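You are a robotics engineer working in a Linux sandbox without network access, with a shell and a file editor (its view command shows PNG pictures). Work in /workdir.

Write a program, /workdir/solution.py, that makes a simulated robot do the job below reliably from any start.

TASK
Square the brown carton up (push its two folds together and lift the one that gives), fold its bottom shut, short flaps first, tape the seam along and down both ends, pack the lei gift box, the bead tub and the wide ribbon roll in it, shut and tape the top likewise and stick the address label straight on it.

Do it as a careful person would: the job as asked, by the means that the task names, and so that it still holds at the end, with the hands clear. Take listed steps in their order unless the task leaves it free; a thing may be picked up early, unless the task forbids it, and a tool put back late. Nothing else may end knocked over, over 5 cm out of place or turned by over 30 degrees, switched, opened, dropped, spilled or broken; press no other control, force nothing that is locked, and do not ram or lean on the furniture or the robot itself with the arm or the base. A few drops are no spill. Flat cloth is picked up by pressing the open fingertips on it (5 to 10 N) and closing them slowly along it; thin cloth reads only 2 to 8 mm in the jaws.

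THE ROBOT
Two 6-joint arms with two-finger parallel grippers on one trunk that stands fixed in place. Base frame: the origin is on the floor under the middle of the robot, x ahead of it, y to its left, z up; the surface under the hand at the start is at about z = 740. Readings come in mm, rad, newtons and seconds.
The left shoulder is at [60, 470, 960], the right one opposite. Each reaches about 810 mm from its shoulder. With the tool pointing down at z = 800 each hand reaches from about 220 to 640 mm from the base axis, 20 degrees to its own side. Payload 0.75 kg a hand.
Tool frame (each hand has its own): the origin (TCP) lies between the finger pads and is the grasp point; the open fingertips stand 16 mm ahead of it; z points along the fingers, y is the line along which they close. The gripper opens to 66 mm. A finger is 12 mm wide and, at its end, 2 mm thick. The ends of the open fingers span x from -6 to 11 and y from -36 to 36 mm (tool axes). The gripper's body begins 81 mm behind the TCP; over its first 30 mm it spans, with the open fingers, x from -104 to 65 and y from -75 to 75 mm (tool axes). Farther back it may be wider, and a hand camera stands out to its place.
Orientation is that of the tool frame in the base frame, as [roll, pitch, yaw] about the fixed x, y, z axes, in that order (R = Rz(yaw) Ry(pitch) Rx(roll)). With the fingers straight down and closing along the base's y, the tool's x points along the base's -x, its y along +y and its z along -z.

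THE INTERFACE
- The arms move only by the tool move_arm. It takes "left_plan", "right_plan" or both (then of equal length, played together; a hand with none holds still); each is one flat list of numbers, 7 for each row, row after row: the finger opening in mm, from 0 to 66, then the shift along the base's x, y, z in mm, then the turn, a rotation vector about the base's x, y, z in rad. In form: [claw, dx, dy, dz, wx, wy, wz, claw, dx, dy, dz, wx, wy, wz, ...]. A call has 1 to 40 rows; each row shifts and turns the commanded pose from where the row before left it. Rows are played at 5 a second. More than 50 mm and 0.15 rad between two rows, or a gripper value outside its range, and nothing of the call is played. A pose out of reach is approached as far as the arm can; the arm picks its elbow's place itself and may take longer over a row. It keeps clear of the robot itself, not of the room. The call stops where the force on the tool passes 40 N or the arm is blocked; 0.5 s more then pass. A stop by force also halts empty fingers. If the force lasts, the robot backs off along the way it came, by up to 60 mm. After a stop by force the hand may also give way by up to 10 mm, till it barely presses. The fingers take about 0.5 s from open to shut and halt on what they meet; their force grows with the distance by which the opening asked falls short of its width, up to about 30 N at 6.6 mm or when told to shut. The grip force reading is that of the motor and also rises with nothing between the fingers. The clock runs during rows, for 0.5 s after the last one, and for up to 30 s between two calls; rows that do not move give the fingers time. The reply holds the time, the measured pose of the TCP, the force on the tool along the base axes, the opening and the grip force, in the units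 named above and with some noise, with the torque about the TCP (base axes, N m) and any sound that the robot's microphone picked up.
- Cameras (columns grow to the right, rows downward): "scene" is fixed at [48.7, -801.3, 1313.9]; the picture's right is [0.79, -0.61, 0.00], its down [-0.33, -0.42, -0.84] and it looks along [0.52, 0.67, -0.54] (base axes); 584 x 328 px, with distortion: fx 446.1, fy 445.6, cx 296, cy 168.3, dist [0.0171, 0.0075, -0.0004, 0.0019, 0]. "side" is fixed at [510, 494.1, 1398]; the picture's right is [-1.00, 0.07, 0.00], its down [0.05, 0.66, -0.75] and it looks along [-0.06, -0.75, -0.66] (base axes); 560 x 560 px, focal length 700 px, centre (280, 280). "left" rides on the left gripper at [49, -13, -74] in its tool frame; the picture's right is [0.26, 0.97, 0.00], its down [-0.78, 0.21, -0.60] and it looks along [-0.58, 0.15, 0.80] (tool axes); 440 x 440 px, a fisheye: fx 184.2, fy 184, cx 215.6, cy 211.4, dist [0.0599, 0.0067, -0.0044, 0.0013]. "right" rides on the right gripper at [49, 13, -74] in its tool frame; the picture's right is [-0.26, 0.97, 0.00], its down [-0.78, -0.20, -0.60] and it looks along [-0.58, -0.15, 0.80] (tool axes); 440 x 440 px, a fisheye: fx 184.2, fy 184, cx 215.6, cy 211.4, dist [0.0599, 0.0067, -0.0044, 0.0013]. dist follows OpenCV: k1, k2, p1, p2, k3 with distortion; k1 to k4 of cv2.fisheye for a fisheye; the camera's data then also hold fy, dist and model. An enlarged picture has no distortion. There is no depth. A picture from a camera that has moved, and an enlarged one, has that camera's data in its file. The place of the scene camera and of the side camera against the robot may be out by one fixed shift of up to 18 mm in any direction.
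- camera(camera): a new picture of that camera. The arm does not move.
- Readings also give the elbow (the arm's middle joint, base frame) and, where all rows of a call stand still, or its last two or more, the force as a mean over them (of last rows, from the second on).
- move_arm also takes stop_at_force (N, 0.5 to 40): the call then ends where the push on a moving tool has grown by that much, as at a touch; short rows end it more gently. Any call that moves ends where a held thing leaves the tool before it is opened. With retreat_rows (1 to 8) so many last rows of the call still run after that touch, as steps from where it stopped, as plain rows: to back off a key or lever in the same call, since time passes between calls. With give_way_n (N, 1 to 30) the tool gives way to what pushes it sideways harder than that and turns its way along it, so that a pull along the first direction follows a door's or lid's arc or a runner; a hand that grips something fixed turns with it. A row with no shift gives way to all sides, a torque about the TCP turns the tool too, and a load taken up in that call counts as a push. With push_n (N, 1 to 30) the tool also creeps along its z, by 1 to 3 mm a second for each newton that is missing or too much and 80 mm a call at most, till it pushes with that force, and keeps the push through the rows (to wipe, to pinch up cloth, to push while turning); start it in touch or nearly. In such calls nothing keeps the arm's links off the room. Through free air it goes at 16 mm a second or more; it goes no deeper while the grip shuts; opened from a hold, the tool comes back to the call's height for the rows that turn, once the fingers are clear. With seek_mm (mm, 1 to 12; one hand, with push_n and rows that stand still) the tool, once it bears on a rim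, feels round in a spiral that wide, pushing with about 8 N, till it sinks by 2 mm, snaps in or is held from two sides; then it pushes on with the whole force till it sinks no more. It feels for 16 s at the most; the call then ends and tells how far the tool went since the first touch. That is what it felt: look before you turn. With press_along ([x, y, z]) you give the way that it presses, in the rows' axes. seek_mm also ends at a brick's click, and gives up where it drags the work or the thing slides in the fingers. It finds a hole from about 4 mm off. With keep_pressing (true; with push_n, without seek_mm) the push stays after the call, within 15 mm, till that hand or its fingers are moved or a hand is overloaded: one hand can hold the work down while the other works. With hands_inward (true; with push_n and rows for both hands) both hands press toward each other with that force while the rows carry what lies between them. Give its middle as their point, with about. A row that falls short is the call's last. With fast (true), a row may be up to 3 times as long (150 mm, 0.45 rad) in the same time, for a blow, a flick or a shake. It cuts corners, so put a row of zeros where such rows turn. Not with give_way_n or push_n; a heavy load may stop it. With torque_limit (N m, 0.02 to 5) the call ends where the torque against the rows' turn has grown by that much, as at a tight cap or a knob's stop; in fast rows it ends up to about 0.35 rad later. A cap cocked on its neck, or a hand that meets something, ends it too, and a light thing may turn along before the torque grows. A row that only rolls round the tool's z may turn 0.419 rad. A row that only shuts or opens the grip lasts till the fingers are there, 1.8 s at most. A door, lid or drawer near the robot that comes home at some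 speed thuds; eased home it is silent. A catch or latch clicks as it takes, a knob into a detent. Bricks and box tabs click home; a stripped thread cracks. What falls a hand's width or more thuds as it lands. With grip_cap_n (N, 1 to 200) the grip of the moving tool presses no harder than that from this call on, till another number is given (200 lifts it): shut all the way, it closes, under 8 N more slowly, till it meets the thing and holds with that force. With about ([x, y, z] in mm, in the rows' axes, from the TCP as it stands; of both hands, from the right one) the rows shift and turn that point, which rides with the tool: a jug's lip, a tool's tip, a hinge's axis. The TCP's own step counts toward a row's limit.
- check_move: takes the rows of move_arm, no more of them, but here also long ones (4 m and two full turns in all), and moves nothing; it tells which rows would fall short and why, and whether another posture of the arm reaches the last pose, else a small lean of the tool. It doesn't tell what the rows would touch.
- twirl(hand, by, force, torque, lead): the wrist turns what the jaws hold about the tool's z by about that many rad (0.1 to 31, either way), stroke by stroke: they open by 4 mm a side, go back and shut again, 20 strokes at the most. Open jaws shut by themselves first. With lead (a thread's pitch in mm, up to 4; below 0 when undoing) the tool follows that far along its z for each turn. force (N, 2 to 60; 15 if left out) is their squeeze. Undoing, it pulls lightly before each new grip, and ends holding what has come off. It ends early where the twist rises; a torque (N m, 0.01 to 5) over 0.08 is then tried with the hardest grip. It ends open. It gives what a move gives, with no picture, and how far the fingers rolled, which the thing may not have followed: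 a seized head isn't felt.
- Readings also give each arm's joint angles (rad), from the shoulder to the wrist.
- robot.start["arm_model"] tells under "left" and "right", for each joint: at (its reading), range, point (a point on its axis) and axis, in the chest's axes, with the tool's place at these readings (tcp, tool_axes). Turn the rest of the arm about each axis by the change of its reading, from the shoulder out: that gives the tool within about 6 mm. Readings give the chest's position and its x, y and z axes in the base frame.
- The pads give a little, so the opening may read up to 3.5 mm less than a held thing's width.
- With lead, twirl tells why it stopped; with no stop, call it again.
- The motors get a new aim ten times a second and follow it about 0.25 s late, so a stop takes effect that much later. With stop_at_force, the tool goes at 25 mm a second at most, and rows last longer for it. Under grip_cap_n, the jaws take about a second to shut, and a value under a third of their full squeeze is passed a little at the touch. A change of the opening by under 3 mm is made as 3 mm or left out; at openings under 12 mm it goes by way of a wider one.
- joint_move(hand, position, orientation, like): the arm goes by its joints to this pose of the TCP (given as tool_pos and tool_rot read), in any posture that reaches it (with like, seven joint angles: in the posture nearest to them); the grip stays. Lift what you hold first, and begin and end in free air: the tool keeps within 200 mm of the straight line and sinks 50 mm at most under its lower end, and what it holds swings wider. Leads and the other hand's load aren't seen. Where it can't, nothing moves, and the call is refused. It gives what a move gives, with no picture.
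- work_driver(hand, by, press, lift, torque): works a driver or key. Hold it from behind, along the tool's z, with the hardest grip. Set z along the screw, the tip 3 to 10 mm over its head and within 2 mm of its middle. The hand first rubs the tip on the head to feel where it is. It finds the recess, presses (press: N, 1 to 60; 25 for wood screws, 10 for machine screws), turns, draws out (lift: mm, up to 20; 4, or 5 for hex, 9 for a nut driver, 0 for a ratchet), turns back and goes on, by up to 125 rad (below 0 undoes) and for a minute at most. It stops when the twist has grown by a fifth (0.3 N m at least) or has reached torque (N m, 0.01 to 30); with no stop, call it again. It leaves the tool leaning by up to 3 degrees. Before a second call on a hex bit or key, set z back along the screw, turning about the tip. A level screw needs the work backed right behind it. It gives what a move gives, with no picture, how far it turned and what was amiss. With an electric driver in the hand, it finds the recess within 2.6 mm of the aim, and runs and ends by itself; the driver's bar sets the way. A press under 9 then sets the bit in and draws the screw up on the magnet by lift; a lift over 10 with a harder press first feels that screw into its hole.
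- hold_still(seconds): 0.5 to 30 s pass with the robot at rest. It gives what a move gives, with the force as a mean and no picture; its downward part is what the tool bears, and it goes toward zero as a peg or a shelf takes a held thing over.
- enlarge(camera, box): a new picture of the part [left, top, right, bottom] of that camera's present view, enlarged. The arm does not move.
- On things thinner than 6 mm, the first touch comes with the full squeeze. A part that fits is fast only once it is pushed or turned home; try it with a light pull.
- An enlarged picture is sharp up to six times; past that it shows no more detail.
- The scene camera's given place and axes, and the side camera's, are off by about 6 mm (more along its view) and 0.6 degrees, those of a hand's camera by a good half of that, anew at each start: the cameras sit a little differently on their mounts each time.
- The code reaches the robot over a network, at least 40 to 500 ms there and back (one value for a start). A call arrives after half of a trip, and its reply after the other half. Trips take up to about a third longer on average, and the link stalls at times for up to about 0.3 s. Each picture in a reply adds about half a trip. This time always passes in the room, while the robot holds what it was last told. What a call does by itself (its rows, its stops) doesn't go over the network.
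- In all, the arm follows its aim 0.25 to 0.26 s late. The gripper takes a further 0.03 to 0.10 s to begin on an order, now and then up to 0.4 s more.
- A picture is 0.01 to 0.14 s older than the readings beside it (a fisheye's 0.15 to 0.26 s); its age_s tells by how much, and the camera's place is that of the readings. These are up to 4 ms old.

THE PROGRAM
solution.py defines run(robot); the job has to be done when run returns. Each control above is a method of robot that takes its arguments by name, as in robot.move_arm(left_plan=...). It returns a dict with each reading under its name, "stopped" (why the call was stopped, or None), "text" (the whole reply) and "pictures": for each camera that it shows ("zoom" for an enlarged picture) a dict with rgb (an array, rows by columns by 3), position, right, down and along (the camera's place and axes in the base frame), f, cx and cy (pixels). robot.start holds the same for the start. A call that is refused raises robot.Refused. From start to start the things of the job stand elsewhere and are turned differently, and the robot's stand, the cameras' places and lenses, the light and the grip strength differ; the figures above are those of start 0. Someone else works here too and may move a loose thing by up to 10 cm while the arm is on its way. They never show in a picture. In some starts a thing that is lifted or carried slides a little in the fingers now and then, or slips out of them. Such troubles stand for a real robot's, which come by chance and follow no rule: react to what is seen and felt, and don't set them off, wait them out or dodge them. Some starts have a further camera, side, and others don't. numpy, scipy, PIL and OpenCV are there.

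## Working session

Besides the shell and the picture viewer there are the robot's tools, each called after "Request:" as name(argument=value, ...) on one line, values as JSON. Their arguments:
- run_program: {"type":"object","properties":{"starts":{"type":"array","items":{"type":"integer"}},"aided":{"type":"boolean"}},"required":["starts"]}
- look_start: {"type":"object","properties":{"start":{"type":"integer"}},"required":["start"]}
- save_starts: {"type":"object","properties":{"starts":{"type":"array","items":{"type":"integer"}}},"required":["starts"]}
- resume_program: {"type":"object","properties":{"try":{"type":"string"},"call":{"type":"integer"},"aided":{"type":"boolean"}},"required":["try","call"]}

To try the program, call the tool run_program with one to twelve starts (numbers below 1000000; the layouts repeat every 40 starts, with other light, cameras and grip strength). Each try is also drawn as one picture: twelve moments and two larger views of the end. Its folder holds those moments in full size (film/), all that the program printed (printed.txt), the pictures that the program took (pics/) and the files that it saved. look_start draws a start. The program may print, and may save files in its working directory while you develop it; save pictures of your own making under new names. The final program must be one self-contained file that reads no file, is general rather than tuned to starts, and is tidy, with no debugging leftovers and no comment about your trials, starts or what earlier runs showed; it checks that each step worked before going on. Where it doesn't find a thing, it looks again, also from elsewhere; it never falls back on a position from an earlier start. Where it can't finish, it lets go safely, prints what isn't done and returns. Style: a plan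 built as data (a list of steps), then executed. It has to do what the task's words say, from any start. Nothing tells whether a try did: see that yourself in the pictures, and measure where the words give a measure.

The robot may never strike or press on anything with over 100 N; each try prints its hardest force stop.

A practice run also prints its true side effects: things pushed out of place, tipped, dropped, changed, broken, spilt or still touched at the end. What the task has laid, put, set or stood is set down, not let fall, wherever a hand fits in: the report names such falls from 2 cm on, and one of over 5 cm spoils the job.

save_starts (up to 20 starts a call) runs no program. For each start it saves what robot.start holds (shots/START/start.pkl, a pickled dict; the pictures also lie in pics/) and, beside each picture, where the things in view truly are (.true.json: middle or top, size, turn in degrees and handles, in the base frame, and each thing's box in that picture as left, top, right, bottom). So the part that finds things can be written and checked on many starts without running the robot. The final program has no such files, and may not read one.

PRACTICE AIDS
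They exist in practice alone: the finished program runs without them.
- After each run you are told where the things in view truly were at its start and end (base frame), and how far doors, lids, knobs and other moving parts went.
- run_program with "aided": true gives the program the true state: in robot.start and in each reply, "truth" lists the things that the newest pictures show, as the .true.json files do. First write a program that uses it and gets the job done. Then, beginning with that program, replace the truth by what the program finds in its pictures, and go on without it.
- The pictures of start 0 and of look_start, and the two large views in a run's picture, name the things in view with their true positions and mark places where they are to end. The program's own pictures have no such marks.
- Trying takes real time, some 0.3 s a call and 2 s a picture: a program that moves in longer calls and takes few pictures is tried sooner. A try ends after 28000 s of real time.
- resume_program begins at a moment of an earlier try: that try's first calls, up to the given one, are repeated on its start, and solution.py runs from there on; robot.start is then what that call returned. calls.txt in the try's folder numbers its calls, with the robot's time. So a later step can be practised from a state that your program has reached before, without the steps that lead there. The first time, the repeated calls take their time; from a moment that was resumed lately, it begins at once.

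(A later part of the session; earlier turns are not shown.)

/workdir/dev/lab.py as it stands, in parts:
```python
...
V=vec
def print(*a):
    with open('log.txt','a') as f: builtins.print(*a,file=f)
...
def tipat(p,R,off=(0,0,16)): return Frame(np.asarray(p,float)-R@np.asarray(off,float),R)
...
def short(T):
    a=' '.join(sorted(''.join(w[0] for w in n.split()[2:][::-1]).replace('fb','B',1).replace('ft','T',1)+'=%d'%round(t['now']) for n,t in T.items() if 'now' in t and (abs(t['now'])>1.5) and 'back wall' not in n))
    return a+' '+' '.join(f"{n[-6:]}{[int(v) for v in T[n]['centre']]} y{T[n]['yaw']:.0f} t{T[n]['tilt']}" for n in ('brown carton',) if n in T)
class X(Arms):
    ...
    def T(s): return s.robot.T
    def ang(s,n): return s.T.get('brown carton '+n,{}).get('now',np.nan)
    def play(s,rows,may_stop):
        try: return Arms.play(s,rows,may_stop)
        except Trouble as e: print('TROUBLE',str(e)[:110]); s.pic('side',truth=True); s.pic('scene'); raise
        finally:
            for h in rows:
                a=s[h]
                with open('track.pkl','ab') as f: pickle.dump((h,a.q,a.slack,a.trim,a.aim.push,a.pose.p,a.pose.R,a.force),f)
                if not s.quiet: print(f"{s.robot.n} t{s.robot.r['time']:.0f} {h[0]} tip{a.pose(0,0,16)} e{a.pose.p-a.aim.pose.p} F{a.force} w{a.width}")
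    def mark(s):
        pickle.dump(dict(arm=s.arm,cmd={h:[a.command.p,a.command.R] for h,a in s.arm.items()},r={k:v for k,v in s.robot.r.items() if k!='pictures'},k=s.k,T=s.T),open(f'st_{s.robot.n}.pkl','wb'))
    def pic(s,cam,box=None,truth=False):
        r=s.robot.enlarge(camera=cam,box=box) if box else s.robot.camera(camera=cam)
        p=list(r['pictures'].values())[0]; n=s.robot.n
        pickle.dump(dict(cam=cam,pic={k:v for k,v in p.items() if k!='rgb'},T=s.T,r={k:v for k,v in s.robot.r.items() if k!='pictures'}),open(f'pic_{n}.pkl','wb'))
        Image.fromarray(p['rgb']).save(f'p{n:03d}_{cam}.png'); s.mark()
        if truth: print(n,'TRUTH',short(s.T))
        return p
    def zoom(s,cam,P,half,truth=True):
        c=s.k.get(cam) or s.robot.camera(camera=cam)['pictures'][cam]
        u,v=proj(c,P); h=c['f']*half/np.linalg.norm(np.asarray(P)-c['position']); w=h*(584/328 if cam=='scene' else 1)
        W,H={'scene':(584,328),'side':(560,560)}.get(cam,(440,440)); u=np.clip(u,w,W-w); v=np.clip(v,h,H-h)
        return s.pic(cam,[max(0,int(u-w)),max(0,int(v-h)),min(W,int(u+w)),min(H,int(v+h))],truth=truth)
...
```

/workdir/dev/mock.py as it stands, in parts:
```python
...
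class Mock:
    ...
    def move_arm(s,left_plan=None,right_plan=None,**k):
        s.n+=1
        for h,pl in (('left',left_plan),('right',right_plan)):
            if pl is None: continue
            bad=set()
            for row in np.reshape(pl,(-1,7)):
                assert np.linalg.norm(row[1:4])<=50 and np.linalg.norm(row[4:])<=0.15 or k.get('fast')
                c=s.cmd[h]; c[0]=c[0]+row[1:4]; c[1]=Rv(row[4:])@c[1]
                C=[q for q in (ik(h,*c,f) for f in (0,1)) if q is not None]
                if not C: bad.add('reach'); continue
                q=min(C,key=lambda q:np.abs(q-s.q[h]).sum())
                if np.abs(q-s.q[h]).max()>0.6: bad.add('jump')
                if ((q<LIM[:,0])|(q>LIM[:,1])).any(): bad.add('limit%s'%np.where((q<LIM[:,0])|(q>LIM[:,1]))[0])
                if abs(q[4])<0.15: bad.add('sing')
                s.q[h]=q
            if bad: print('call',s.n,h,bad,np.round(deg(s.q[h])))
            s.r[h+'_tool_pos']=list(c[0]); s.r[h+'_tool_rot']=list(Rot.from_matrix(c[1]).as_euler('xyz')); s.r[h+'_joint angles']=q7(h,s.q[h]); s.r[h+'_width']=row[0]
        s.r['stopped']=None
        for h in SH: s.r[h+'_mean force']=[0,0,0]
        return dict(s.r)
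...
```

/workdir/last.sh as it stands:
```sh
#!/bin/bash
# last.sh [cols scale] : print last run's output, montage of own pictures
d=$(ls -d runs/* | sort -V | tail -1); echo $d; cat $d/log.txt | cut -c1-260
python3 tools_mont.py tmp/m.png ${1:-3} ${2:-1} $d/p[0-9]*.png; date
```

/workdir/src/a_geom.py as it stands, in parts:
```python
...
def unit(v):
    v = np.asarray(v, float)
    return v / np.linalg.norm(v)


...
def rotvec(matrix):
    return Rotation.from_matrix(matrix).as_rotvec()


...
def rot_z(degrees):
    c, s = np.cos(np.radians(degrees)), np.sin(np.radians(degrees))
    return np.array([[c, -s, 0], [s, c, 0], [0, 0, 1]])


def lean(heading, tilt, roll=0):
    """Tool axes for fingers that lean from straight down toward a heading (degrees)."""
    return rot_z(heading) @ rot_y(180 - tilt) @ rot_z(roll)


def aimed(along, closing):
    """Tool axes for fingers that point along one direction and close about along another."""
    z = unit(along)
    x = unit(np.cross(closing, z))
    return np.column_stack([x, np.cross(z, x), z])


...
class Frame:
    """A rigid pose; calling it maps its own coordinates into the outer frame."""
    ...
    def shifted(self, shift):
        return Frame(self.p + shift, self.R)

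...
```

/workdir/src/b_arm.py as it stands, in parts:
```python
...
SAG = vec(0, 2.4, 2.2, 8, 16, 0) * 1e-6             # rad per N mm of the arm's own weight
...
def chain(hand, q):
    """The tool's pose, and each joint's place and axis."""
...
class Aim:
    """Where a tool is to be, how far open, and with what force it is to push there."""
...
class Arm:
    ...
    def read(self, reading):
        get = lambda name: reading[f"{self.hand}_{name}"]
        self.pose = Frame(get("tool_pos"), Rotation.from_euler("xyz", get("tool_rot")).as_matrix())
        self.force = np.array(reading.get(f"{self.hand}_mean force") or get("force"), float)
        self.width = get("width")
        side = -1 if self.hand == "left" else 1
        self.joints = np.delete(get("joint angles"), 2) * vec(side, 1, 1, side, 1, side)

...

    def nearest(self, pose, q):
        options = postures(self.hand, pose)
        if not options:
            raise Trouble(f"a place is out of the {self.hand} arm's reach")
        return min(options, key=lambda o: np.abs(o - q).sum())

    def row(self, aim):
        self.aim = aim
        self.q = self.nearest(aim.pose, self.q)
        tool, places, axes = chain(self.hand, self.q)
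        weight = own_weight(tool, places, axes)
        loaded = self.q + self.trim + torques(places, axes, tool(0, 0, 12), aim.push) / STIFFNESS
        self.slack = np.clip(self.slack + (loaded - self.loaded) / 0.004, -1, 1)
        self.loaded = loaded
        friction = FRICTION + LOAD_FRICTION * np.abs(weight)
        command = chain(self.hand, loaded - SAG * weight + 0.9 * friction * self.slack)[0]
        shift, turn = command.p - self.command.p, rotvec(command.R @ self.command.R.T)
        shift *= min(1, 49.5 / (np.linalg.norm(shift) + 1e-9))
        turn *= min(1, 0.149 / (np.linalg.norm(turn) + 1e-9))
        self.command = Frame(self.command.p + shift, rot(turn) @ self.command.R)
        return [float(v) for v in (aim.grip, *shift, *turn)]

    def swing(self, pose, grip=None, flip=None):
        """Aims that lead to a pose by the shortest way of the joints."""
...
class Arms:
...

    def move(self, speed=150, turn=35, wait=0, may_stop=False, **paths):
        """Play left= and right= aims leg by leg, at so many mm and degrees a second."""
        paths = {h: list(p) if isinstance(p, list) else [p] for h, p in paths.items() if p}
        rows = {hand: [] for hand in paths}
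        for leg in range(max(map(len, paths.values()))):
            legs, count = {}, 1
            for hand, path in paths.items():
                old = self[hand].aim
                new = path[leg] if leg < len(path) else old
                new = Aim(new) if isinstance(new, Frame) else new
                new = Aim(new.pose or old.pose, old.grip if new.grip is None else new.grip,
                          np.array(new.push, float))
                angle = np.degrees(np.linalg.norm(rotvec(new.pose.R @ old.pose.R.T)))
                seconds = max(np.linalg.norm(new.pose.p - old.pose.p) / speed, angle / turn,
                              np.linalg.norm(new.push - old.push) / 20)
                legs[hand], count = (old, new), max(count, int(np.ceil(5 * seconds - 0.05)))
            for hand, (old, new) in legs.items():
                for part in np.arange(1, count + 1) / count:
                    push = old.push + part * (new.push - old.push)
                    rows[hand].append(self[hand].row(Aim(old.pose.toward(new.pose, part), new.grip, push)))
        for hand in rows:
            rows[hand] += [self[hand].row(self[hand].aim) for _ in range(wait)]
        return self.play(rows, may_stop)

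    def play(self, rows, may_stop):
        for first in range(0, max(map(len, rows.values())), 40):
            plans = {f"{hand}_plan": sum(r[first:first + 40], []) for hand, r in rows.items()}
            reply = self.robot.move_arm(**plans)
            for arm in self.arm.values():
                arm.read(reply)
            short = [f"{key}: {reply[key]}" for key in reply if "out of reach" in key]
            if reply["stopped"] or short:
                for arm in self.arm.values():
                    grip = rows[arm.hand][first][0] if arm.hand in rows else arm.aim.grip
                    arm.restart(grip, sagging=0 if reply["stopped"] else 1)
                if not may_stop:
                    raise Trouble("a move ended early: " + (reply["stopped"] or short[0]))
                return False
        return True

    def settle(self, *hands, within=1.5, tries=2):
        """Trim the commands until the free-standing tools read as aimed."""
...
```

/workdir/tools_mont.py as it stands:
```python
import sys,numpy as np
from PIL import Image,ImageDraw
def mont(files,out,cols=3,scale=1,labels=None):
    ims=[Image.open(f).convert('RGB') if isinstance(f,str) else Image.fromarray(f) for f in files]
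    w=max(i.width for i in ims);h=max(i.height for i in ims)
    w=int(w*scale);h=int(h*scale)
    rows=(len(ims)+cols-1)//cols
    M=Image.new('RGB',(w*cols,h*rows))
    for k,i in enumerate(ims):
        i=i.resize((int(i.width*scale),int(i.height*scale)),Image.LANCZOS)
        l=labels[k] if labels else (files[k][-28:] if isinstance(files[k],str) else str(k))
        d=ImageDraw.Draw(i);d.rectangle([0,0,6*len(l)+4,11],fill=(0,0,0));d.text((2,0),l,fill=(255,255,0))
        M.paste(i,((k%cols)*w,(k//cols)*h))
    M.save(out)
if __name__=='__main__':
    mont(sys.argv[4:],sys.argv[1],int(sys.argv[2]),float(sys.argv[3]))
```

View /workdir/tmp/m.png

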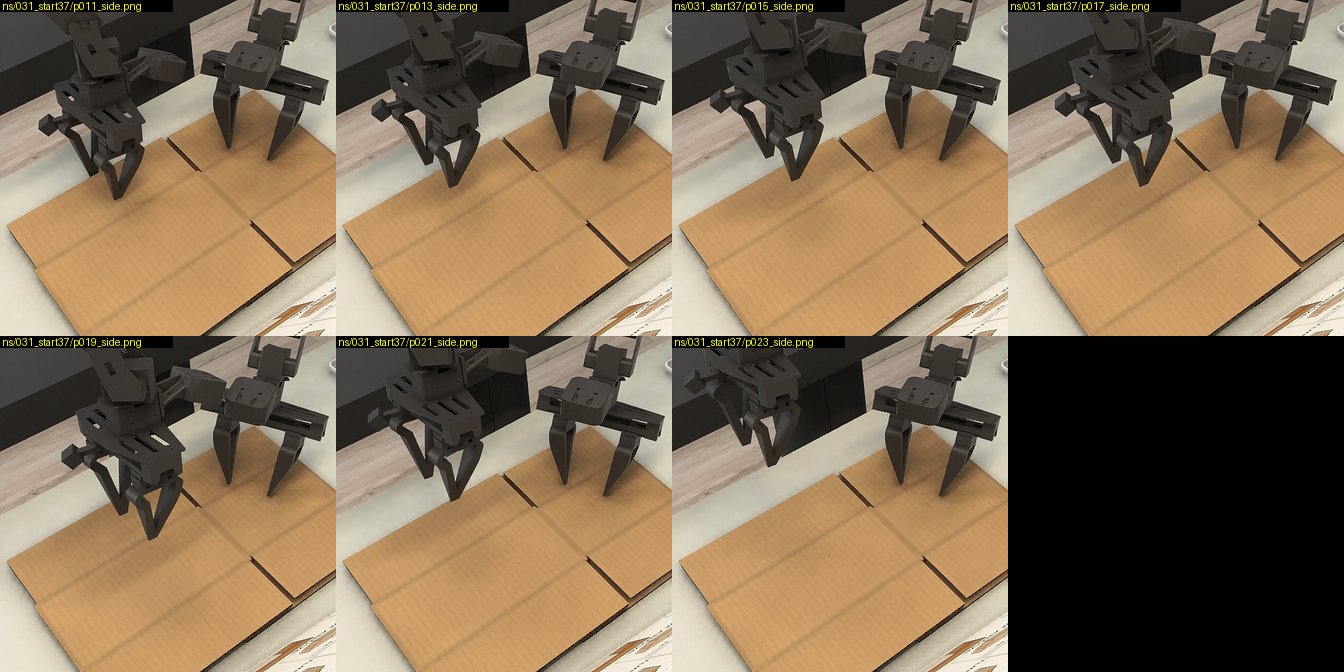

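```bash
cd /workdir; python3 - <<'E'
p='src/b_arm.py'; s=open(p).read()
s=s.replace('''    def move(self, speed=150, turn=35, wait=0, may_stop=False, **paths):''','''    def move(self, speed=150, turn=35, wait=0, may_stop=False, touch=None, press=None, **paths):''')
s=s.replace('''        return self.play(rows, may_stop)

    def play(self, rows, may_stop):''','''        if touch:
            return self.play(rows, True, stop_at_force=touch)
        if press is None:
            return self.play(rows, may_stop)
        done = self.play(rows, may_stop, push_n=float(np.linalg.norm(press)),
                         press_along=[float(v) for v in unit(press)])
        for hand in rows if done else ():
            self[hand].crept(np.array(press, float))
        return done

    def play(self, rows, may_stop, **options):''')
s=s.replace("self.robot.move_arm(**plans)","self.robot.move_arm(**plans, **options)")
s=s.replace('''    def nearest(self, pose, q):''','''    def crept(self, push):
        """Account for the way that the robot has crept by itself to push with a force."""
        way = unit(push)
        pose = self.aim.pose.shifted(way * (way @ (self.pose.p - self.aim.pose.p)))
        before = self.command
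        self.row(Aim(pose, self.aim.grip, self.aim.push + push))
        self.command = before.shifted(way * (way @ (self.wanted.p - before.p)))

    def nearest(self, pose, q):''')
s=s.replace('''        command = chain(self.hand, loaded - SAG * weight + 0.9 * friction * self.slack)[0]
        shift, turn = command.p - self.command.p, rotvec(command.R @ self.command.R.T)''','''        self.wanted = chain(self.hand, loaded - SAG * weight + 0.9 * friction * self.slack)[0]
        shift, turn = self.wanted.p - self.command.p, rotvec(self.wanted.R @ self.command.R.T)''')
open(p,'w').write(s)
p='dev/lab.py'; s=open(p).read()
s=s.replace("def play(s,rows,may_stop):","def play(s,rows,may_stop,**o):").replace("Arms.play(s,rows,may_stop)","Arms.play(s,rows,may_stop,**o)")
open(p,'w').write(s)
E
cat > solution.py <<'E'
import sys; sys.path.insert(0,'/workdir/dev')
from lab import *
@guarded
def run(robot):
    x=X(robot,('031_start37',11))
    RL=lean(-60,30,0); RR=aimed((0.27,-0.2,-1),(-1,0,0)); N=(0,30,16)
    def look(): print('near',x['right'].pose(N)); x.zoom('side',V(400,-200,780),200)
    x.move(right=tipat((308,-255,750),RR,N),speed=20)
    x.move(right=tipat((308,-255,730),RR,N),speed=10,touch=6); print('near',x['right'].pose(N))
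    x.move(right=x['right'].aim.pose.shifted(V(8,0,0)),speed=20)
    x.move(right=Aim(),wait=10,press=(4,0,0)); look()
    for dz in (12,14,20):
        x.move(right=x['right'].aim.pose.shifted(V(0,0,dz)),speed=8,press=(4,0,0)); look()
    for a in (70,95):
        P=V(408-70*np.cos(np.radians(a)),-255,740+70*np.sin(np.radians(a)))
        x.move(right=Aim(tipat(P,RR,N),push=(4,0,1)),speed=25); look()
    x.move(right=tipat((345,-255,815),RR,N),speed=30); look()
    x.move(right=tipat((315,-255,850),RR,N),speed=50); look()
E
python3 dev/mock.py
```

```text
mock ok
```

Request:
resume_program(try="031_start37", call=11, aided=true)

```text
start 37: the program ran to its end; ended at 55 s after 19 calls; force stops 0; side effects: order carton left is still touched; picture: runs/032_start37/film.png
truly, at the start (base frame, mm): brown carton middle [450.0, -117.0, 742.0], turned -90.0 degrees; lei gift box middle [335.0, 249.0, 763.0], turned 91.0 degrees; brown carton inside top [406.0, -117.0, 818.0], turned -90.0 degrees; bead tub middle [410.0, 205.0, 767.0], turned 89.0 degrees; wide ribbon roll middle [411.0, 287.0, 764.0], turned 79.0 degrees; address label middle [535.0, 173.0, 815.0], turned -70.0 degrees; brown carton left bottom flap middle [365.0, -82.0, 748.0], turned to 0.0 degrees (shut 90.0, open 0.0); brown carton front bottom flap middle [361.0, -117.0, 742.0], turned to 0.0 degrees (shut 90.0, open 0.0); brown carton left wall middle [450.0, -81.0, 748.0], turned to 2.0 degrees (shut 90.0, open 0.0); order tray middle [375.0, 248.0, 746.0], turned 89.0 degrees; brown carton back bottom flap middle [362.0, -267.0, 751.0], turned to 0.0 degrees (shut 90.0, open 0.0); brown carton left top flap middle [535.0, -81.0, 748.0], turned to 0.0 degrees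 (shut 90.0, open 0.0); label feeder middle [559.0, 182.0, 777.0], turned -70.0 degrees; brown carton front top flap middle [539.0, -116.0, 742.0], turned to 0.0 degrees (shut 90.0, open 0.0); brown carton back wall middle [451.0, -266.0, 751.0], turned to 178.0 degrees (shut 90.0, open 0.0); brown carton right bottom flap middle [366.0, -302.0, 744.0], turned to -0.0 degrees (shut 90.0, open 0.0)
truly, at the end (base frame, mm): brown carton middle [462.0, -112.0, 742.0], turned -84.0 degrees; lei gift box middle [335.0, 249.0, 763.0], turned 91.0 degrees; brown carton inside top [418.0, -117.0, 818.0], turned -84.0 degrees; bead tub middle [410.0, 205.0, 767.0], turned 89.0 degrees; wide ribbon roll middle [411.0, 287.0, 764.0], turned 79.0 degrees; address label middle [535.0, 173.0, 815.0], turned -70.0 degrees; brown carton left wall middle [458.0, -77.0, 748.0], turned to 2.0 degrees (shut 90.0, open 0.0); brown carton left bottom flap middle [374.0, -86.0, 748.0], turned to 0.0 degrees (shut 90.0, open 0.0); brown carton front bottom flap middle [374.0, -121.0, 742.0], turned to 0.0 degrees (shut 90.0, open 0.0); brown carton left top flap middle [543.0, -68.0, 748.0], turned to 0.0 degrees (shut 90.0, open 0.0); brown carton front top flap middle [550.0, -102.0, 742.0], turned to 0.0 degrees (shut 90.0, open 0.0); brown carton back bottom flap middle [390.0, -271.0, 752.0], turned to -1.1 degrees (shut 90.0, open 0.0); brown carton right bottom flap middle [397.0, -305.0, 744.0], turned to -0.0 degrees (shut 90.0, open 0.0); brown carton back wall middle [478.0, -261.0, 751.0], turned to 178.0 degrees (shut 90.0, open 0.0); brown carton right wall middle [482.0, -296.0, 744.0], turned to 2.0 degrees (shut 90.0, open 0.0); brown carton back top flap middle [566.0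, -252.0, 751.0], turned to -0.5 degrees (shut 90.0, open 0.0)
truly, parts that move: brown carton left bottom flap turns from 90 (shut) to 0 (open) degrees: 0 at the start, 0 to 0 on the way, 0 at the end; brown carton front bottom flap turns from 90 (shut) to 0 (open) degrees: 0 at the start, 0 to 0 on the way, 0 at the end; brown carton left wall turns from 90 (shut) to 0 (open) degrees: 2 at the start, 2 to 2 on the way, 2 at the end; brown carton back bottom flap turns from 90 (shut) to 0 (open) degrees: 0 at the start, -2.9 to 0 on the way, -1.1 at the end; brown carton left top flap turns from 90 (shut) to 0 (open) degrees: 0 at the start, 0 to 0 on the way, 0 at the end; brown carton front top flap turns from 90 (shut) to 0 (open) degrees: 0 at the start, 0 to 0 on the way, 0 at the end; brown carton back wall turns from 90 (shut) to 0 (open) degrees: 178 at the start, 178 to 178 on the way, 178 at the end; brown carton right bottom flap turns from 90 (shut) to 0 (open) degrees: -0 at the start, -0 to -0 on the way, -0 at the end
```

```bash
cd /workdir; ./last.sh 4 0.6
```

```text
runs/032_start37
12 t27 r tip[ 337.4 -253.9  760.3] e[ 0.5 -0.5  2.8] F[ 2.1  2.  -2.7] w59.8
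13 t29 r tip[ 335.5 -255.4  750.1] e[0. 0. 0.] F[-2.  -0.9  4.7] w59.8
near [ 306.4 -256.9  742.8]
14 t30 r tip[ 343.7 -252.3  752.8] e[0.1 2.9 2.7] F[-1.6 -1.5  0.7] w59.8
15 t33 r tip[ 369.4 -251.4  753.7] e[25.8  3.8  3.6] F[-2.2 -2.1  0.9] w60.0
near [ 340.4 -253.   746.2]
16 TRUTH wl=2 wr=2 carton[454, -115, 742] y-87 t0
17 t36 r tip[ 382.5 -253.2  764.3] e[13.2  2.   2.2] F[-2.6 -2.3 -2. ] w60.0
near [ 353.4 -254.8  757. ]
18 TRUTH Bb=-3 wl=2 wr=2 carton[461, -112, 742] y-84 t0
19 t39 r tip[ 406.4 -251.2  780.8] e[23.7  3.9  4.7] F[-0.7  0.2 -2.9] w59.8
near [ 377.4 -252.8  773.1]
20 TRUTH wl=2 wr=2 carton[462, -112, 742] y-84 t0
21 t43 r tip[ 441.5 -248.7  807.8] e[34.9  6.2 11.7] F[-2.9 -3.3 -0.5] w59.8
near [ 412.6 -250.5  799.8]
22 TRUTH wl=2 wr=2 carton[462, -112, 742] y-84 t0
23 t46 r tip[ 416.9 -251.7  821.3] e[3.4 1.5 7.9] F[ 2.3  2.3 -1.5] w59.8
near [ 388.1 -252.7  812.9]
24 TRUTH wl=2 wr=2 carton[462, -112, 742] y-84 t0
25 t48 r tip[ 445.1 -250.1  825. ] e[1.6 3.  7.7] F[-3.2 -1.9  0.7] w59.8
near [ 416.3 -251.4  816.7]
26 TRUTH wl=2 wr=2 carton[462, -112, 742] y-84 t0
27 t52 r tip[ 371.5 -249.5  827.7] e[-2.8  3.7  5.1] F[ 2.6  2.1 -1.3] w59.8
near [ 342.6 -250.9  819.6]
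28 TRUTH wl=2 wr=2 carton[462, -112, 742] y-84 t0
29 t54 r tip[ 340.5 -249.5  861.5] e[-3.6  3.8  4. ] F[ 1.6  2.6 -1.3] w59.8
near [ 311.6 -250.7  853.7]
30 TRUTH wl=2 wr=2 carton[462, -112, 742] y-84 t0
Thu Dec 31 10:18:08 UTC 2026
```

View /workdir/tmp/m.png

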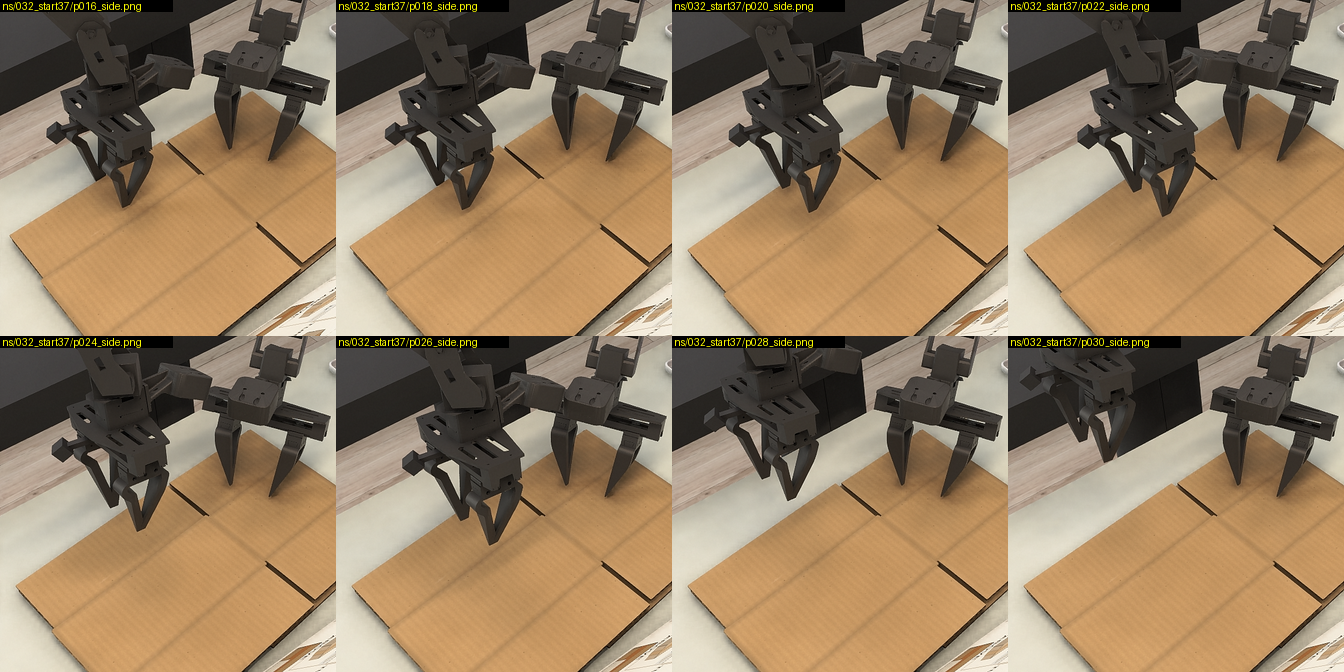

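```bash
cd /workdir
cat > solution.py <<'E'
import sys; sys.path.insert(0,'/workdir/dev')
from lab import *
@guarded
def run(robot):
    x=X(robot,('029_start37',6)); L=x['left']
    RL=lean(-60,42,90); RR=lean(0,0,0)
    if RL[0,0]<0: RL=lean(-60,42,-90)
    def look(): x.zoom('side',V(400,-200,780),220)
    x.move(left=L.swing(tipat((300,-65,800),RL),0),right=Aim(tipat((450,-280,850),RR),60))
    x.move(left=tipat((300,-65,755),RL),right=tipat((450,-280,760),RR),speed=80)
    x.move(right=Aim(tipat((450,-280,752),RR),push=(0,0,-12)),speed=20)
    x.move(left=Aim(tipat((300,-65,738),RL),push=(0,0,-4)),speed=20); z0=L.pose(0,0,16)[2]
    x.pic('left',[150,170,290,310])
    h=5.5
    for k in range(4):
        x.move(left=tipat((300,-65,z0+h),RL),speed=20); x.settle('left',within=0.7,tries=3)
        x.move(left=Aim(tipat((326,-65,z0+h),RL),push=(1.5,0,0)),speed=15)
        p=L.pose(0,0,16)
        x.move(left=Aim(tipat((p[0],p[1],z0),RL),push=(2,0,-5)),speed=15)
        d=L.pose(0,0,16)[2]-z0; print('h',h,'d',d)
        x.pic('left',[150,170,290,310],truth=True)
        if 1.5<d<5.5: break
        h+=2 if d<=1.5 else -2.5
        x.move(left=tipat((p[0]-5,p[1],z0+d+4),RL),speed=20)
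E
python3 dev/mock.py
```

```text
call 7 left {'sing'} [-68.  36.  97.  48.   6.  37.]
call 8 left {'sing'} [-68.  42.  96.  98.   5. -14.]
call 10 left {'sing'} [-68.  45.  96. 117.   5. -33.]
call 12 left {'sing'} [-68.  42.  96. 110.   6. -26.]
call 13 left {'sing'} [-68.  45.  97. 111.   5. -27.]
call 14 left {'sing'} [-68.  43.  96. 111.   6. -26.]
call 15 left {'sing'} [-68.  45.  97. 111.   5. -27.]
call 16 left {'sing'} [-64.  47.  93.  98.   3. -12.]
call 17 left {'sing'} [-63.  48.  95. 124.   3. -36.]
call 19 left {'sing'} [-64.  50.  94. 145.   5. -58.]
call 20 left {'sing'} [-68.  43.  97. 108.   6. -24.]
call 21 left {'sing'} [-68.  44.  96. 109.   5. -24.]
call 22 left {'sing'} [-68.  43.  97. 108.   6. -24.]
call 23 left {'sing'} [-68.  45.  96. 109.   5. -24.]
call 24 left {'sing'} [-64.  46.  93.  94.   3.  -8.]
call 25 left {'sing'} [-63.  48.  94. 120.   2. -33.]
call 27 left {'sing'} [-64.  50.  93. 144.   5. -57.]
call 28 left {'sing'} [-68.  43.  97. 106.   5. -22.]
call 29 left {'sing'} [-68.  44.  96. 106.   5. -22.]
call 30 left {'sing'} [-68.  43.  96. 106.   5. -22.]
call 31 left {'sing'} [-68.  44.  96. 106.   5. -22.]
call 32 left {'sing'} [-64.  46.  93.  90.   3.  -4.]
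call 33 left {'sing'} [-63.  48.  94. 119.   2. -32.]
call 35 left {'sing'} [-64.  50.  93. 143.   5. -56.]
call 36 left {'sing'} [-68.  43.  97. 104.   5. -20.]
call 37 left {'sing'} [-64.  46.  93.  86.   3.   0.]
call 38 left {'sing'} [-63.  48.  94. 118.   2. -31.]
call 40 left {'sing'} [-64.  50.  93. 143.   5. -56.]
mock ok
```

```bash
cd /workdir; sed -i 's/lean(-60,42,/lean(-35,33,/g' solution.py; python3 - <<'E'
p='dev/mock.py'; s=open(p).read()
s=s.replace("if bad: print('call',s.n,h,bad,np.round(deg(s.q[h])))","if bad and s.__dict__.setdefault('w',[]).append(1) is None and len(s.w)<7: print('call',s.n,h,bad,np.round(deg(s.q[h])))")
open(p,'w').write(s)
E
python3 dev/mock.py
```

```text
mock ok
```

Request:
resume_program(try="029_start37", call=6, aided=true)

```text
start 37: the program ran to its end; ended at 29 s after 6 calls; force stops 0; side effects: order carton back is still touched; picture: runs/033_start37/film.png
truly, at the start (base frame, mm): brown carton middle [450.0, -117.0, 742.0], turned -90.0 degrees; lei gift box middle [335.0, 249.0, 763.0], turned 91.0 degrees; brown carton inside top [406.0, -117.0, 818.0], turned -90.0 degrees; bead tub middle [410.0, 205.0, 767.0], turned 89.0 degrees; wide ribbon roll middle [411.0, 287.0, 764.0], turned 79.0 degrees; address label middle [535.0, 173.0, 815.0], turned -70.0 degrees; brown carton left bottom flap middle [365.0, -82.0, 748.0], turned to 0.0 degrees (shut 90.0, open 0.0); brown carton front bottom flap middle [361.0, -117.0, 742.0], turned to 0.0 degrees (shut 90.0, open 0.0); brown carton left wall middle [450.0, -81.0, 748.0], turned to 2.0 degrees (shut 90.0, open 0.0); order tray middle [375.0, 248.0, 746.0], turned 89.0 degrees; brown carton back bottom flap middle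 [362.0, -267.0, 751.0], turned to 0.0 degrees (shut 90.0, open 0.0); brown carton left top flap middle [535.0, -81.0, 748.0], turned to 0.0 degrees (shut 90.0, open 0.0); label feeder middle [559.0, 182.0, 777.0], turned -70.0 degrees; brown carton front top flap middle [539.0, -116.0, 742.0], turned to 0.0 degrees (shut 90.0, open 0.0); brown carton back wall middle [451.0, -266.0, 751.0], turned to 178.0 degrees (shut 90.0, open 0.0); brown carton right bottom flap middle [366.0, -302.0, 744.0], turned to -0.0 degrees (shut 90.0, open 0.0)
truly, at the end (base frame, mm): brown carton middle [451.0, -117.0, 746.0], turned -90.0 degrees; lei gift box middle [335.0, 249.0, 763.0], turned 91.0 degrees; brown carton inside top [406.0, -120.0, 822.0], turned -90.0 degrees; bead tub middle [410.0, 205.0, 767.0], turned 89.0 degrees; wide ribbon roll middle [411.0, 287.0, 764.0], turned 79.0 degrees; address label middle [535.0, 173.0, 815.0], turned -70.0 degrees; brown carton back wall middle [451.0, -267.0, 749.0], turned to 178.0 degrees (shut 90.0, open 0.0); brown carton right wall middle [451.0, -302.0, 742.0], turned to 2.0 degrees (shut 90.0, open 0.0); brown carton left bottom flap middle [366.0, -82.0, 753.0], turned to 0.0 degrees (shut 90.0, open 0.0); brown carton right bottom flap middle [366.0, -302.0, 742.0], turned to 0.0 degrees (shut 90.0, open 0.0); brown carton back bottom flap middle [362.0, -267.0, 749.0], turned to 0.0 degrees (shut 90.0, open 0.0); brown carton front bottom flap middle [362.0, -117.0, 746.0], turned to 0.0 degrees (shut 90.0, open 0.0); brown carton right top flap middle [536.0, -302.0, 742.0], turned to 0.0 degrees (shut 90.0, open 0.0); brown carton back top flap middle [540.0, -267.0, 749.0], turned to 0.0 degrees (shut 90.0,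 open 0.0); brown carton left wall middle [451.0, -82.0, 753.0], turned to 2.0 degrees (shut 90.0, open 0.0); brown carton front top flap middle [539.0, -117.0, 746.0], turned to 0.0 degrees (shut 90.0, open 0.0)
truly, parts that move: brown carton left bottom flap turns from 90 (shut) to 0 (open) degrees: 0 at the start, 0 to 0 on the way, 0 at the end; brown carton front bottom flap turns from 90 (shut) to 0 (open) degrees: 0 at the start, 0 to 0 on the way, 0 at the end; brown carton left wall turns from 90 (shut) to 0 (open) degrees: 2 at the start, 2 to 2 on the way, 2 at the end; brown carton back bottom flap turns from 90 (shut) to 0 (open) degrees: 0 at the start, 0 to 0 on the way, 0 at the end; brown carton left top flap turns from 90 (shut) to 0 (open) degrees: 0 at the start, 0 to 0 on the way, 0 at the end; brown carton front top flap turns from 90 (shut) to 0 (open) degrees: 0 at the start, 0 to 0 on the way, 0 at the end; brown carton back wall turns from 90 (shut) to 0 (open) degrees: 178 at the start, 178 to 178 on the way, 178 at the end; brown carton right bottom flap turns from 90 (shut) to 0 (open) degrees: -0 at the start, -0 to -0 on the way, 0 at the end
```

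```bash
cd /workdir; ./last.sh 3 0.9
```

```text
runs/033_start37
7 t23 l tip[301.  -65.2 802.9] e[ 1.  -0.1  2.9] F[-0.2 -0.1  0.4] w0.0
7 t23 r tip[ 449.6 -278.8  852.5] e[-0.4  1.1  2.5] F[-2.1 -1.3 -0.5] w59.8
8 t25 l tip[300.  -64.8 756.9] e[0.1 0.3 1.9] F[0.1 1.9 1.4] w0.0
8 t25 r tip[ 450.1 -278.3  764.4] e[0.  1.6 4.4] F[0.7 0.6 1.3] w59.8
9 t26 r tip[ 445.  -281.2  750.8] e[-4.9 -1.2 -1.2] F[-0.8 -0.3 13.4] w59.6
TROUBLE a move ended early: left hand out of reach, approached as far as the arm can: row 4 (row 4: the arm would meet
11 TRUTH wl=2 wr=2 carton[451, -117, 746] y-90 t2
12 t28 l tip[300.3 -63.  745.4] e[0. 0. 0.] F[-0.6  1.1  1.4] w0.0
ENDED a move ended early: left hand out of reach, approached as far as the arm can: row 4 (row 4: the arm 
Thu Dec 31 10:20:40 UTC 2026
```

View /workdir/tmp/m.png

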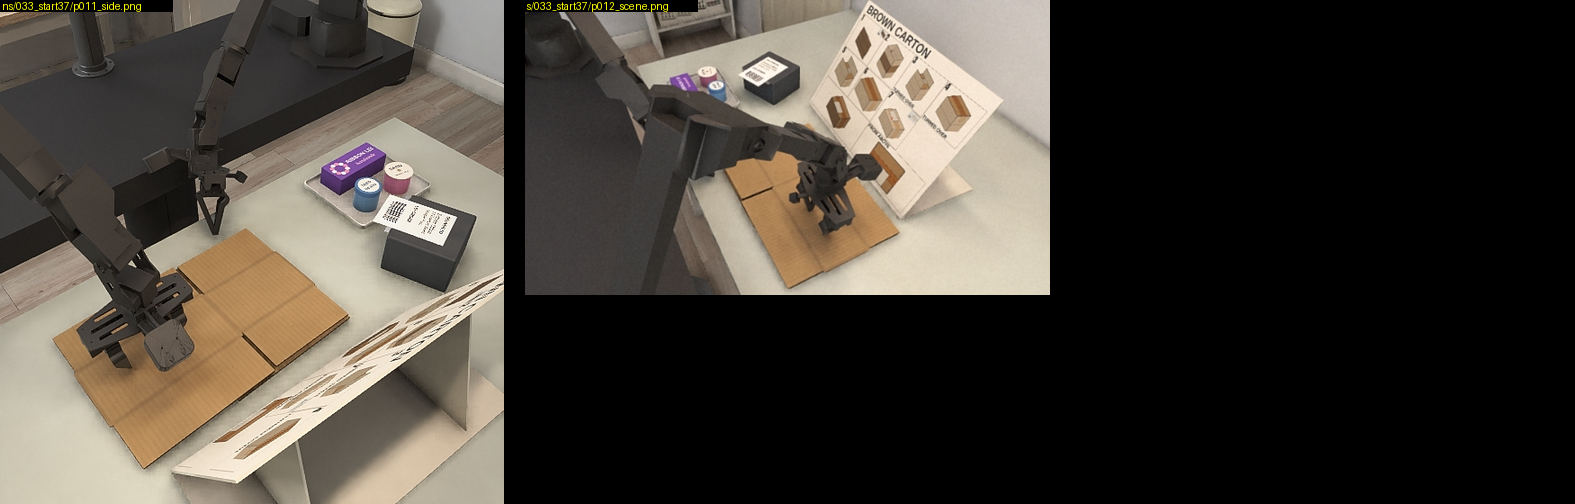

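```bash
cd /workdir; python3 - <<'E'
p='dev/lab.py'; s=open(p).read()
s=s.replace("+'=%d'%round(t['now'])","+'=%.3g'%t['now']")
open(p,'w').write(s)
E
cat > solution.py <<'E'
import sys; sys.path.insert(0,'/workdir/dev')
from lab import *
@guarded
def run(robot):
    x=X(robot,('029_start37',6)); L=x['left']; R=x['right']; D=lean(0,0,0)
    x.move(right=[Aim(tipat((500,-185,850),D),60),tipat((500,-185,760),D)])
    x.move(right=Aim(tipat((500,-185,752),D),push=(0,0,-6)),speed=20)
    x.move(right=Aim(tipat((390,-185,752),D),push=(-3,0,-6)),speed=40)
    x.move(right=tipat((390,-185,830),D),speed=60); x.pic('side',truth=True)
    c=x.T['brown carton']; C=Frame(c['centre'][:2]+[740],rot_z(c['yaw']))
    RL=lean(-90,45,-90); RR=lean(90,50,90)
    def look(): x.zoom('side',V(340,-200,780),260)
    pl=lambda s,z: tipat(C(s-110,-35,0)*V(1,1,0)+V(0,0,z),RL); pr=lambda s,z: tipat(C(s-110,-35,0)*V(1,1,0)+V(0,0,z),RR)
    x.move(left=L.swing(pl(-20,830),0),right=R.swing(pr(390,830),0))
    x.move(left=pl(-20,755),right=pr(390,755),speed=80)
    x.move(left=Aim(pl(-20,738),push=(0,0,-3)),right=Aim(pr(390,741),push=(0,0,-2)),speed=15); zl=L.pose(0,0,16)[2]; zr=R.pose(0,0,16)[2]
    x.move(right=pr(390,zr+6),speed=20); x.settle('right',within=0.7,tries=3); x.k.update(zl=zl,zr=zr,C=C); x.mark()
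    u=C.R[:,0]
    x.move(left=Aim(pl(-2,zl),push=2*u-UP),right=Aim(pr(372,zr+6),push=-2*u),speed=15); x.pic('left',[150,170,290,310]); x.pic('right',[150,170,290,310])
    x.move(left=Aim(pl(-2,zl),push=8*u-UP),right=Aim(pr(372,zr+6),push=-8*u),speed=15)
    for F in (8,14,20,25,30,34):
        x.move(left=Aim(pl(-2,zl),push=F*u-UP),right=Aim(pr(372,zr+25),push=-F*u),speed=15,wait=2); look()
        if x.ang('left wall')>8: break
E
python3 dev/mock.py
```

```text
mock ok
```

Request:
resume_program(try="029_start37", call=6, aided=true)

```text
start 37: the program ran to its end; ended at 57 s after 27 calls; force stops 0; side effects: none; picture: runs/034_start37/film.png
truly, at the start (base frame, mm): brown carton middle [450.0, -117.0, 742.0], turned -90.0 degrees; lei gift box middle [335.0, 249.0, 763.0], turned 91.0 degrees; brown carton inside top [406.0, -117.0, 818.0], turned -90.0 degrees; bead tub middle [410.0, 205.0, 767.0], turned 89.0 degrees; wide ribbon roll middle [411.0, 287.0, 764.0], turned 79.0 degrees; address label middle [535.0, 173.0, 815.0], turned -70.0 degrees; brown carton left bottom flap middle [365.0, -82.0, 748.0], turned to 0.0 degrees (shut 90.0, open 0.0); brown carton front bottom flap middle [361.0, -117.0, 742.0], turned to 0.0 degrees (shut 90.0, open 0.0); brown carton left wall middle [450.0, -81.0, 748.0], turned to 2.0 degrees (shut 90.0, open 0.0); order tray middle [375.0, 248.0, 746.0], turned 89.0 degrees; brown carton back bottom flap middle [362.0, -267.0, 751.0], turned to 0.0 degrees (shut 90.0, open 0.0); brown carton left top flap middle [535.0, -81.0, 748.0], turned to 0.0 degrees (shut 90.0, open 0.0); label feeder middle [559.0, 182.0, 777.0], turned -70.0 degrees; brown carton front top flap middle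 [539.0, -116.0, 742.0], turned to 0.0 degrees (shut 90.0, open 0.0); brown carton back wall middle [451.0, -266.0, 751.0], turned to 178.0 degrees (shut 90.0, open 0.0); brown carton right bottom flap middle [366.0, -302.0, 744.0], turned to -0.0 degrees (shut 90.0, open 0.0)
truly, at the end (base frame, mm): brown carton middle [360.0, -131.0, 742.0], turned -89.0 degrees; lei gift box middle [335.0, 249.0, 763.0], turned 91.0 degrees; brown carton inside top [315.0, -132.0, 819.0], turned -89.0 degrees; bead tub middle [410.0, 205.0, 767.0], turned 89.0 degrees; wide ribbon roll middle [411.0, 287.0, 764.0], turned 79.0 degrees; address label middle [535.0, 173.0, 815.0], turned -70.0 degrees; brown carton left bottom flap middle [274.0, -97.0, 748.0], turned to 0.0 degrees (shut 90.0, open 0.0); brown carton right bottom flap middle [277.0, -318.0, 744.0], turned to -0.0 degrees (shut 90.0, open 0.0); brown carton back bottom flap middle [273.0, -282.0, 751.0], turned to 0.0 degrees (shut 90.0, open 0.0); brown carton right wall middle [362.0, -317.0, 744.0], turned to 2.0 degrees (shut 90.0, open 0.0); brown carton front bottom flap middle [271.0, -133.0, 742.0], turned to -0.0 degrees (shut 90.0, open 0.0); brown carton back wall middle [361.0, -281.0, 751.0], turned to 178.0 degrees (shut 90.0, open 0.0); brown carton left wall middle [359.0, -96.0, 748.0], turned to 2.0 degrees (shut 90.0, open 0.0); brown carton right top flap middle [447.0, -315.0, 744.0], turned to 0.0 degrees (shut 90.0, open 0.0); brown carton back top flap middle [450.0, -280.0, 751.0], turned to 0.0 degrees (shut 90.0, open 0.0); brown carton left top flap middle [444.0, -95.0, 748.0], turned to 0.0 degrees (shut 90.0, open 0.0)
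truly, parts that move: brown carton left bottom flap turns from 90 (shut) to 0 (open) degrees: 0 at the start, 0 to 0 on the way, 0 at the end; brown carton front bottom flap turns from 90 (shut) to 0 (open) degrees: 0 at the start, 0 to 0 on the way, -0 at the end; brown carton left wall turns from 90 (shut) to 0 (open) degrees: 2 at the start, 2 to 2 on the way, 2 at the end; brown carton back bottom flap turns from 90 (shut) to 0 (open) degrees: 0 at the start, 0 to 0 on the way, 0 at the end; brown carton left top flap turns from 90 (shut) to 0 (open) degrees: 0 at the start, 0 to 0 on the way, 0 at the end; brown carton front top flap turns from 90 (shut) to 0 (open) degrees: 0 at the start, 0 to 0 on the way, 0 at the end; brown carton back wall turns from 90 (shut) to 0 (open) degrees: 178 at the start, 178 to 178 on the way, 178 at the end; brown carton right bottom flap turns from 90 (shut) to 0 (open) degrees: -0 at the start, -0 to -0 on the way, -0 at the end
```

```bash
cd /workdir; ./last.sh 4 0.65
```

```text
runs/034_start37
7 t20 r tip[ 499.5 -183.1  763.8] e[-0.6  1.8  3.8] F[0.8 0.5 1.2] w59.8
8 t22 r tip[ 498.1 -184.   753.7] e[-1.9  1.   1.7] F[-1.2 -1.4 13.2] w60.0
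9 t25 r tip[ 386.7 -185.4  753.6] e[-3.2 -0.3  1.6] F[4.5 1.2 2.4] w59.8
10 t27 r tip[ 389.2 -183.9  832.1] e[-0.9  1.1  2.1] F[ 1.1 -0.2 -2.3] w59.8
11 TRUTH wl=2 wr=2 carton[379, -112, 742] y-100 t0
12 t32 l tip[368.8  22.4 833.5] e[1.6 0.4 3.4] F[-0.2 -0.2  2.5] w0.0
12 t32 r tip[ 295.5 -379.3  834.1] e[-0.3  2.2  4. ] F[ 3.  -0.1 -2.6] w0.0
13 t34 l tip[367.4  22.9 758.2] e[0.3 0.8 3.2] F[-1.5  1.9  1.3] w0.0
13 t34 r tip[ 295.  -380.7  759.2] e[-0.9  0.9  4.1] F[-1.3 -0.1  0. ] w0.0
14 t36 l tip[367.1  24.  737. ] e[-0.1  1.9 -0.9] F[-2.4  4.2  4.3] w0.0
14 t36 r tip[ 296.  -381.5  743.4] e[0.1 0.1 2.3] F[-4.6 -1.8 11.9] w0.0
15 t37 r tip[ 295.9 -381.5  752.8] e[-0.   0.1  3.3] F[ 1.5 -1.  -3.7] w0.0
16 t38 r tip[ 294.5 -381.   750.4] e[-1.4  0.6  0.9] F[-0.4 -0.3  1.4] w0.0
17 t39 r tip[ 296.3 -381.7  749.6] e[ 0.4 -0.1  0.1] F[-0.8 -0.1  1.9] w0.0
18 t41 l tip[358.2   0.4 738.4] e[-5.6 -4.   1.3] F[-1.1  1.8  1.8] w0.0
18 t41 r tip[ 298.6 -361.8  748.9] e[-0.4  2.1 -0.6] F[ 1.3 -0.7 -0.8] w0.0
21 t44 l tip[350.3  -3.9 739.4] e[-13.2  -8.2   2.2] F[0.1 7.6 0.8] w0.0
21 t44 r tip[ 296.9 -357.3  752.4] e[-2.   6.4  2.7] F[-1.1 -6.6 -0.4] w0.0
22 t46 l tip[337.8 -13.5 741.7] e[-25.3 -17.7   4.4] F[-0.4  1.  -0.4] w0.0
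22 t46 r tip[ 296.6 -353.5  772.7] e[-2.1 10.2  3.9] F[ 1.8 -0.4 -3.2] w0.0
23 TRUTH wl=2 wr=2 carton[369, -121, 744] y-94 t1
24 t48 l tip[321.4 -26.  745.4] e[-41.3 -30.1   7.9] F[-0.2  0.2 -1.9] w0.0
24 t48 r tip[ 293.  -345.8  776.9] e[-5.3 17.7  7.9] F[ 0.7 -0.4 -1.9] w0.0
25 TRUTH wl=2 wr=2 carton[360, -131, 742] y-89 t0
26 t50 l tip[302.1 -38.6 752.4] e[-60.1 -42.5  14.7] F[ 0.3 -0.7 -2.5] w0.0
26 t50 r tip[ 291.  -338.9  780.5] e[-7.1 24.4 11.2] F[ 0.7 -0.4 -1.7] w0.0
27 TRUTH wl=2 wr=2 carton[360, -131, 742] y-89 t0
28 t52 l tip[287.4 -48.7 758. ] e[-74.2 -52.5  20.1] F[-0.  -0.3 -2.6] w0.0
28 t52 r tip[ 287.5 -332.7  782.6] e[-10.4  30.5  13.1] F[ 0.4 -0.3 -2.2] w0.0
29 TRUTH wl=2 wr=2 carton[360, -131, 742] y-89 t0
30 t54 l tip[269.5 -58.  761.4] e[-91.7 -61.8  23.3] F[ 0.4  0.  -2.7] w0.0
30 t54 r tip[ 285.2 -326.9  786.1] e[-12.5  36.1  16.4] F[ 1.3 -0.7 -2.7] w0.0
31 TRUTH wl=2 wr=2 carton[360, -131, 742] y-89 t0
32 t56 l tip[256.8 -65.2 766.4] e[-103.9  -68.9   28.1] F[ 0.   0.2 -1.9] w0.0
32 t56 r tip[ 282.4 -322.6  788.6] e[-15.   40.4  18.7] F[ 0.5 -0.3 -1.4] w0.0
33 TRUTH wl=2 wr=2 carton[360, -131, 742] y-89 t0
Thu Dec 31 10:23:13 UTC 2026
```

View /workdir/tmp/m.png

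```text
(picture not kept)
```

```bash
cd /workdir
cat > solution.py <<'E'
import sys; sys.path.insert(0,'/workdir/dev')
from lab import *
@guarded
def run(robot):
    x=X(robot,('034_start37',11)); L=x['left']; R=x['right']
    C=Frame((379,-112,0),rot_z(-100)); u=C.R[:,0]
    RL=lean(-100,20,-90); RR=lean(80,12,90); NL=(0,25*np.sign(-RL[2,1]),16)
    def look(): x.zoom('side',V(340,-200,780),260)
    pl=lambda s,z: tipat(C(s-110,-25,z),RL,NL); pr=lambda s,z: tipat(C(s-110,-25,z),RR)
    x.move(left=L.swing(pl(-20,830),50),right=R.swing(pr(390,830),0))
    x.move(left=pl(-20,750),right=pr(390,755),speed=80)
    x.move(left=Aim(pl(-20,737),push=(0,0,-3)),right=pr(390,742),speed=15)
    x.move(left=Aim(pl(2,737),push=u-3*UP),right=Aim(pr(367,742),push=-u),speed=15)
    def here(a): return Frame(a.pose.p,a.aim.pose.R)
    x.move(left=Aim(here(L),push=5*u-6*UP),right=Aim(pr(367,742),push=-5*u),speed=15)
    x.move(left=Aim(here(L),push=8*u-7*UP),right=Aim(pr(367,742),push=-8*u),speed=15)
    for F in (8,12,16,20,24,28,32):
        x.move(left=Aim(here(L),push=F*u-7*UP),right=Aim(pr(367,760),push=-F*u),speed=15,wait=1); look()
        if x.ang('left wall')>8 or np.linalg.norm(R.force[:2])<3: break
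E
python3 dev/mock.py
```

```text
mock ok
```

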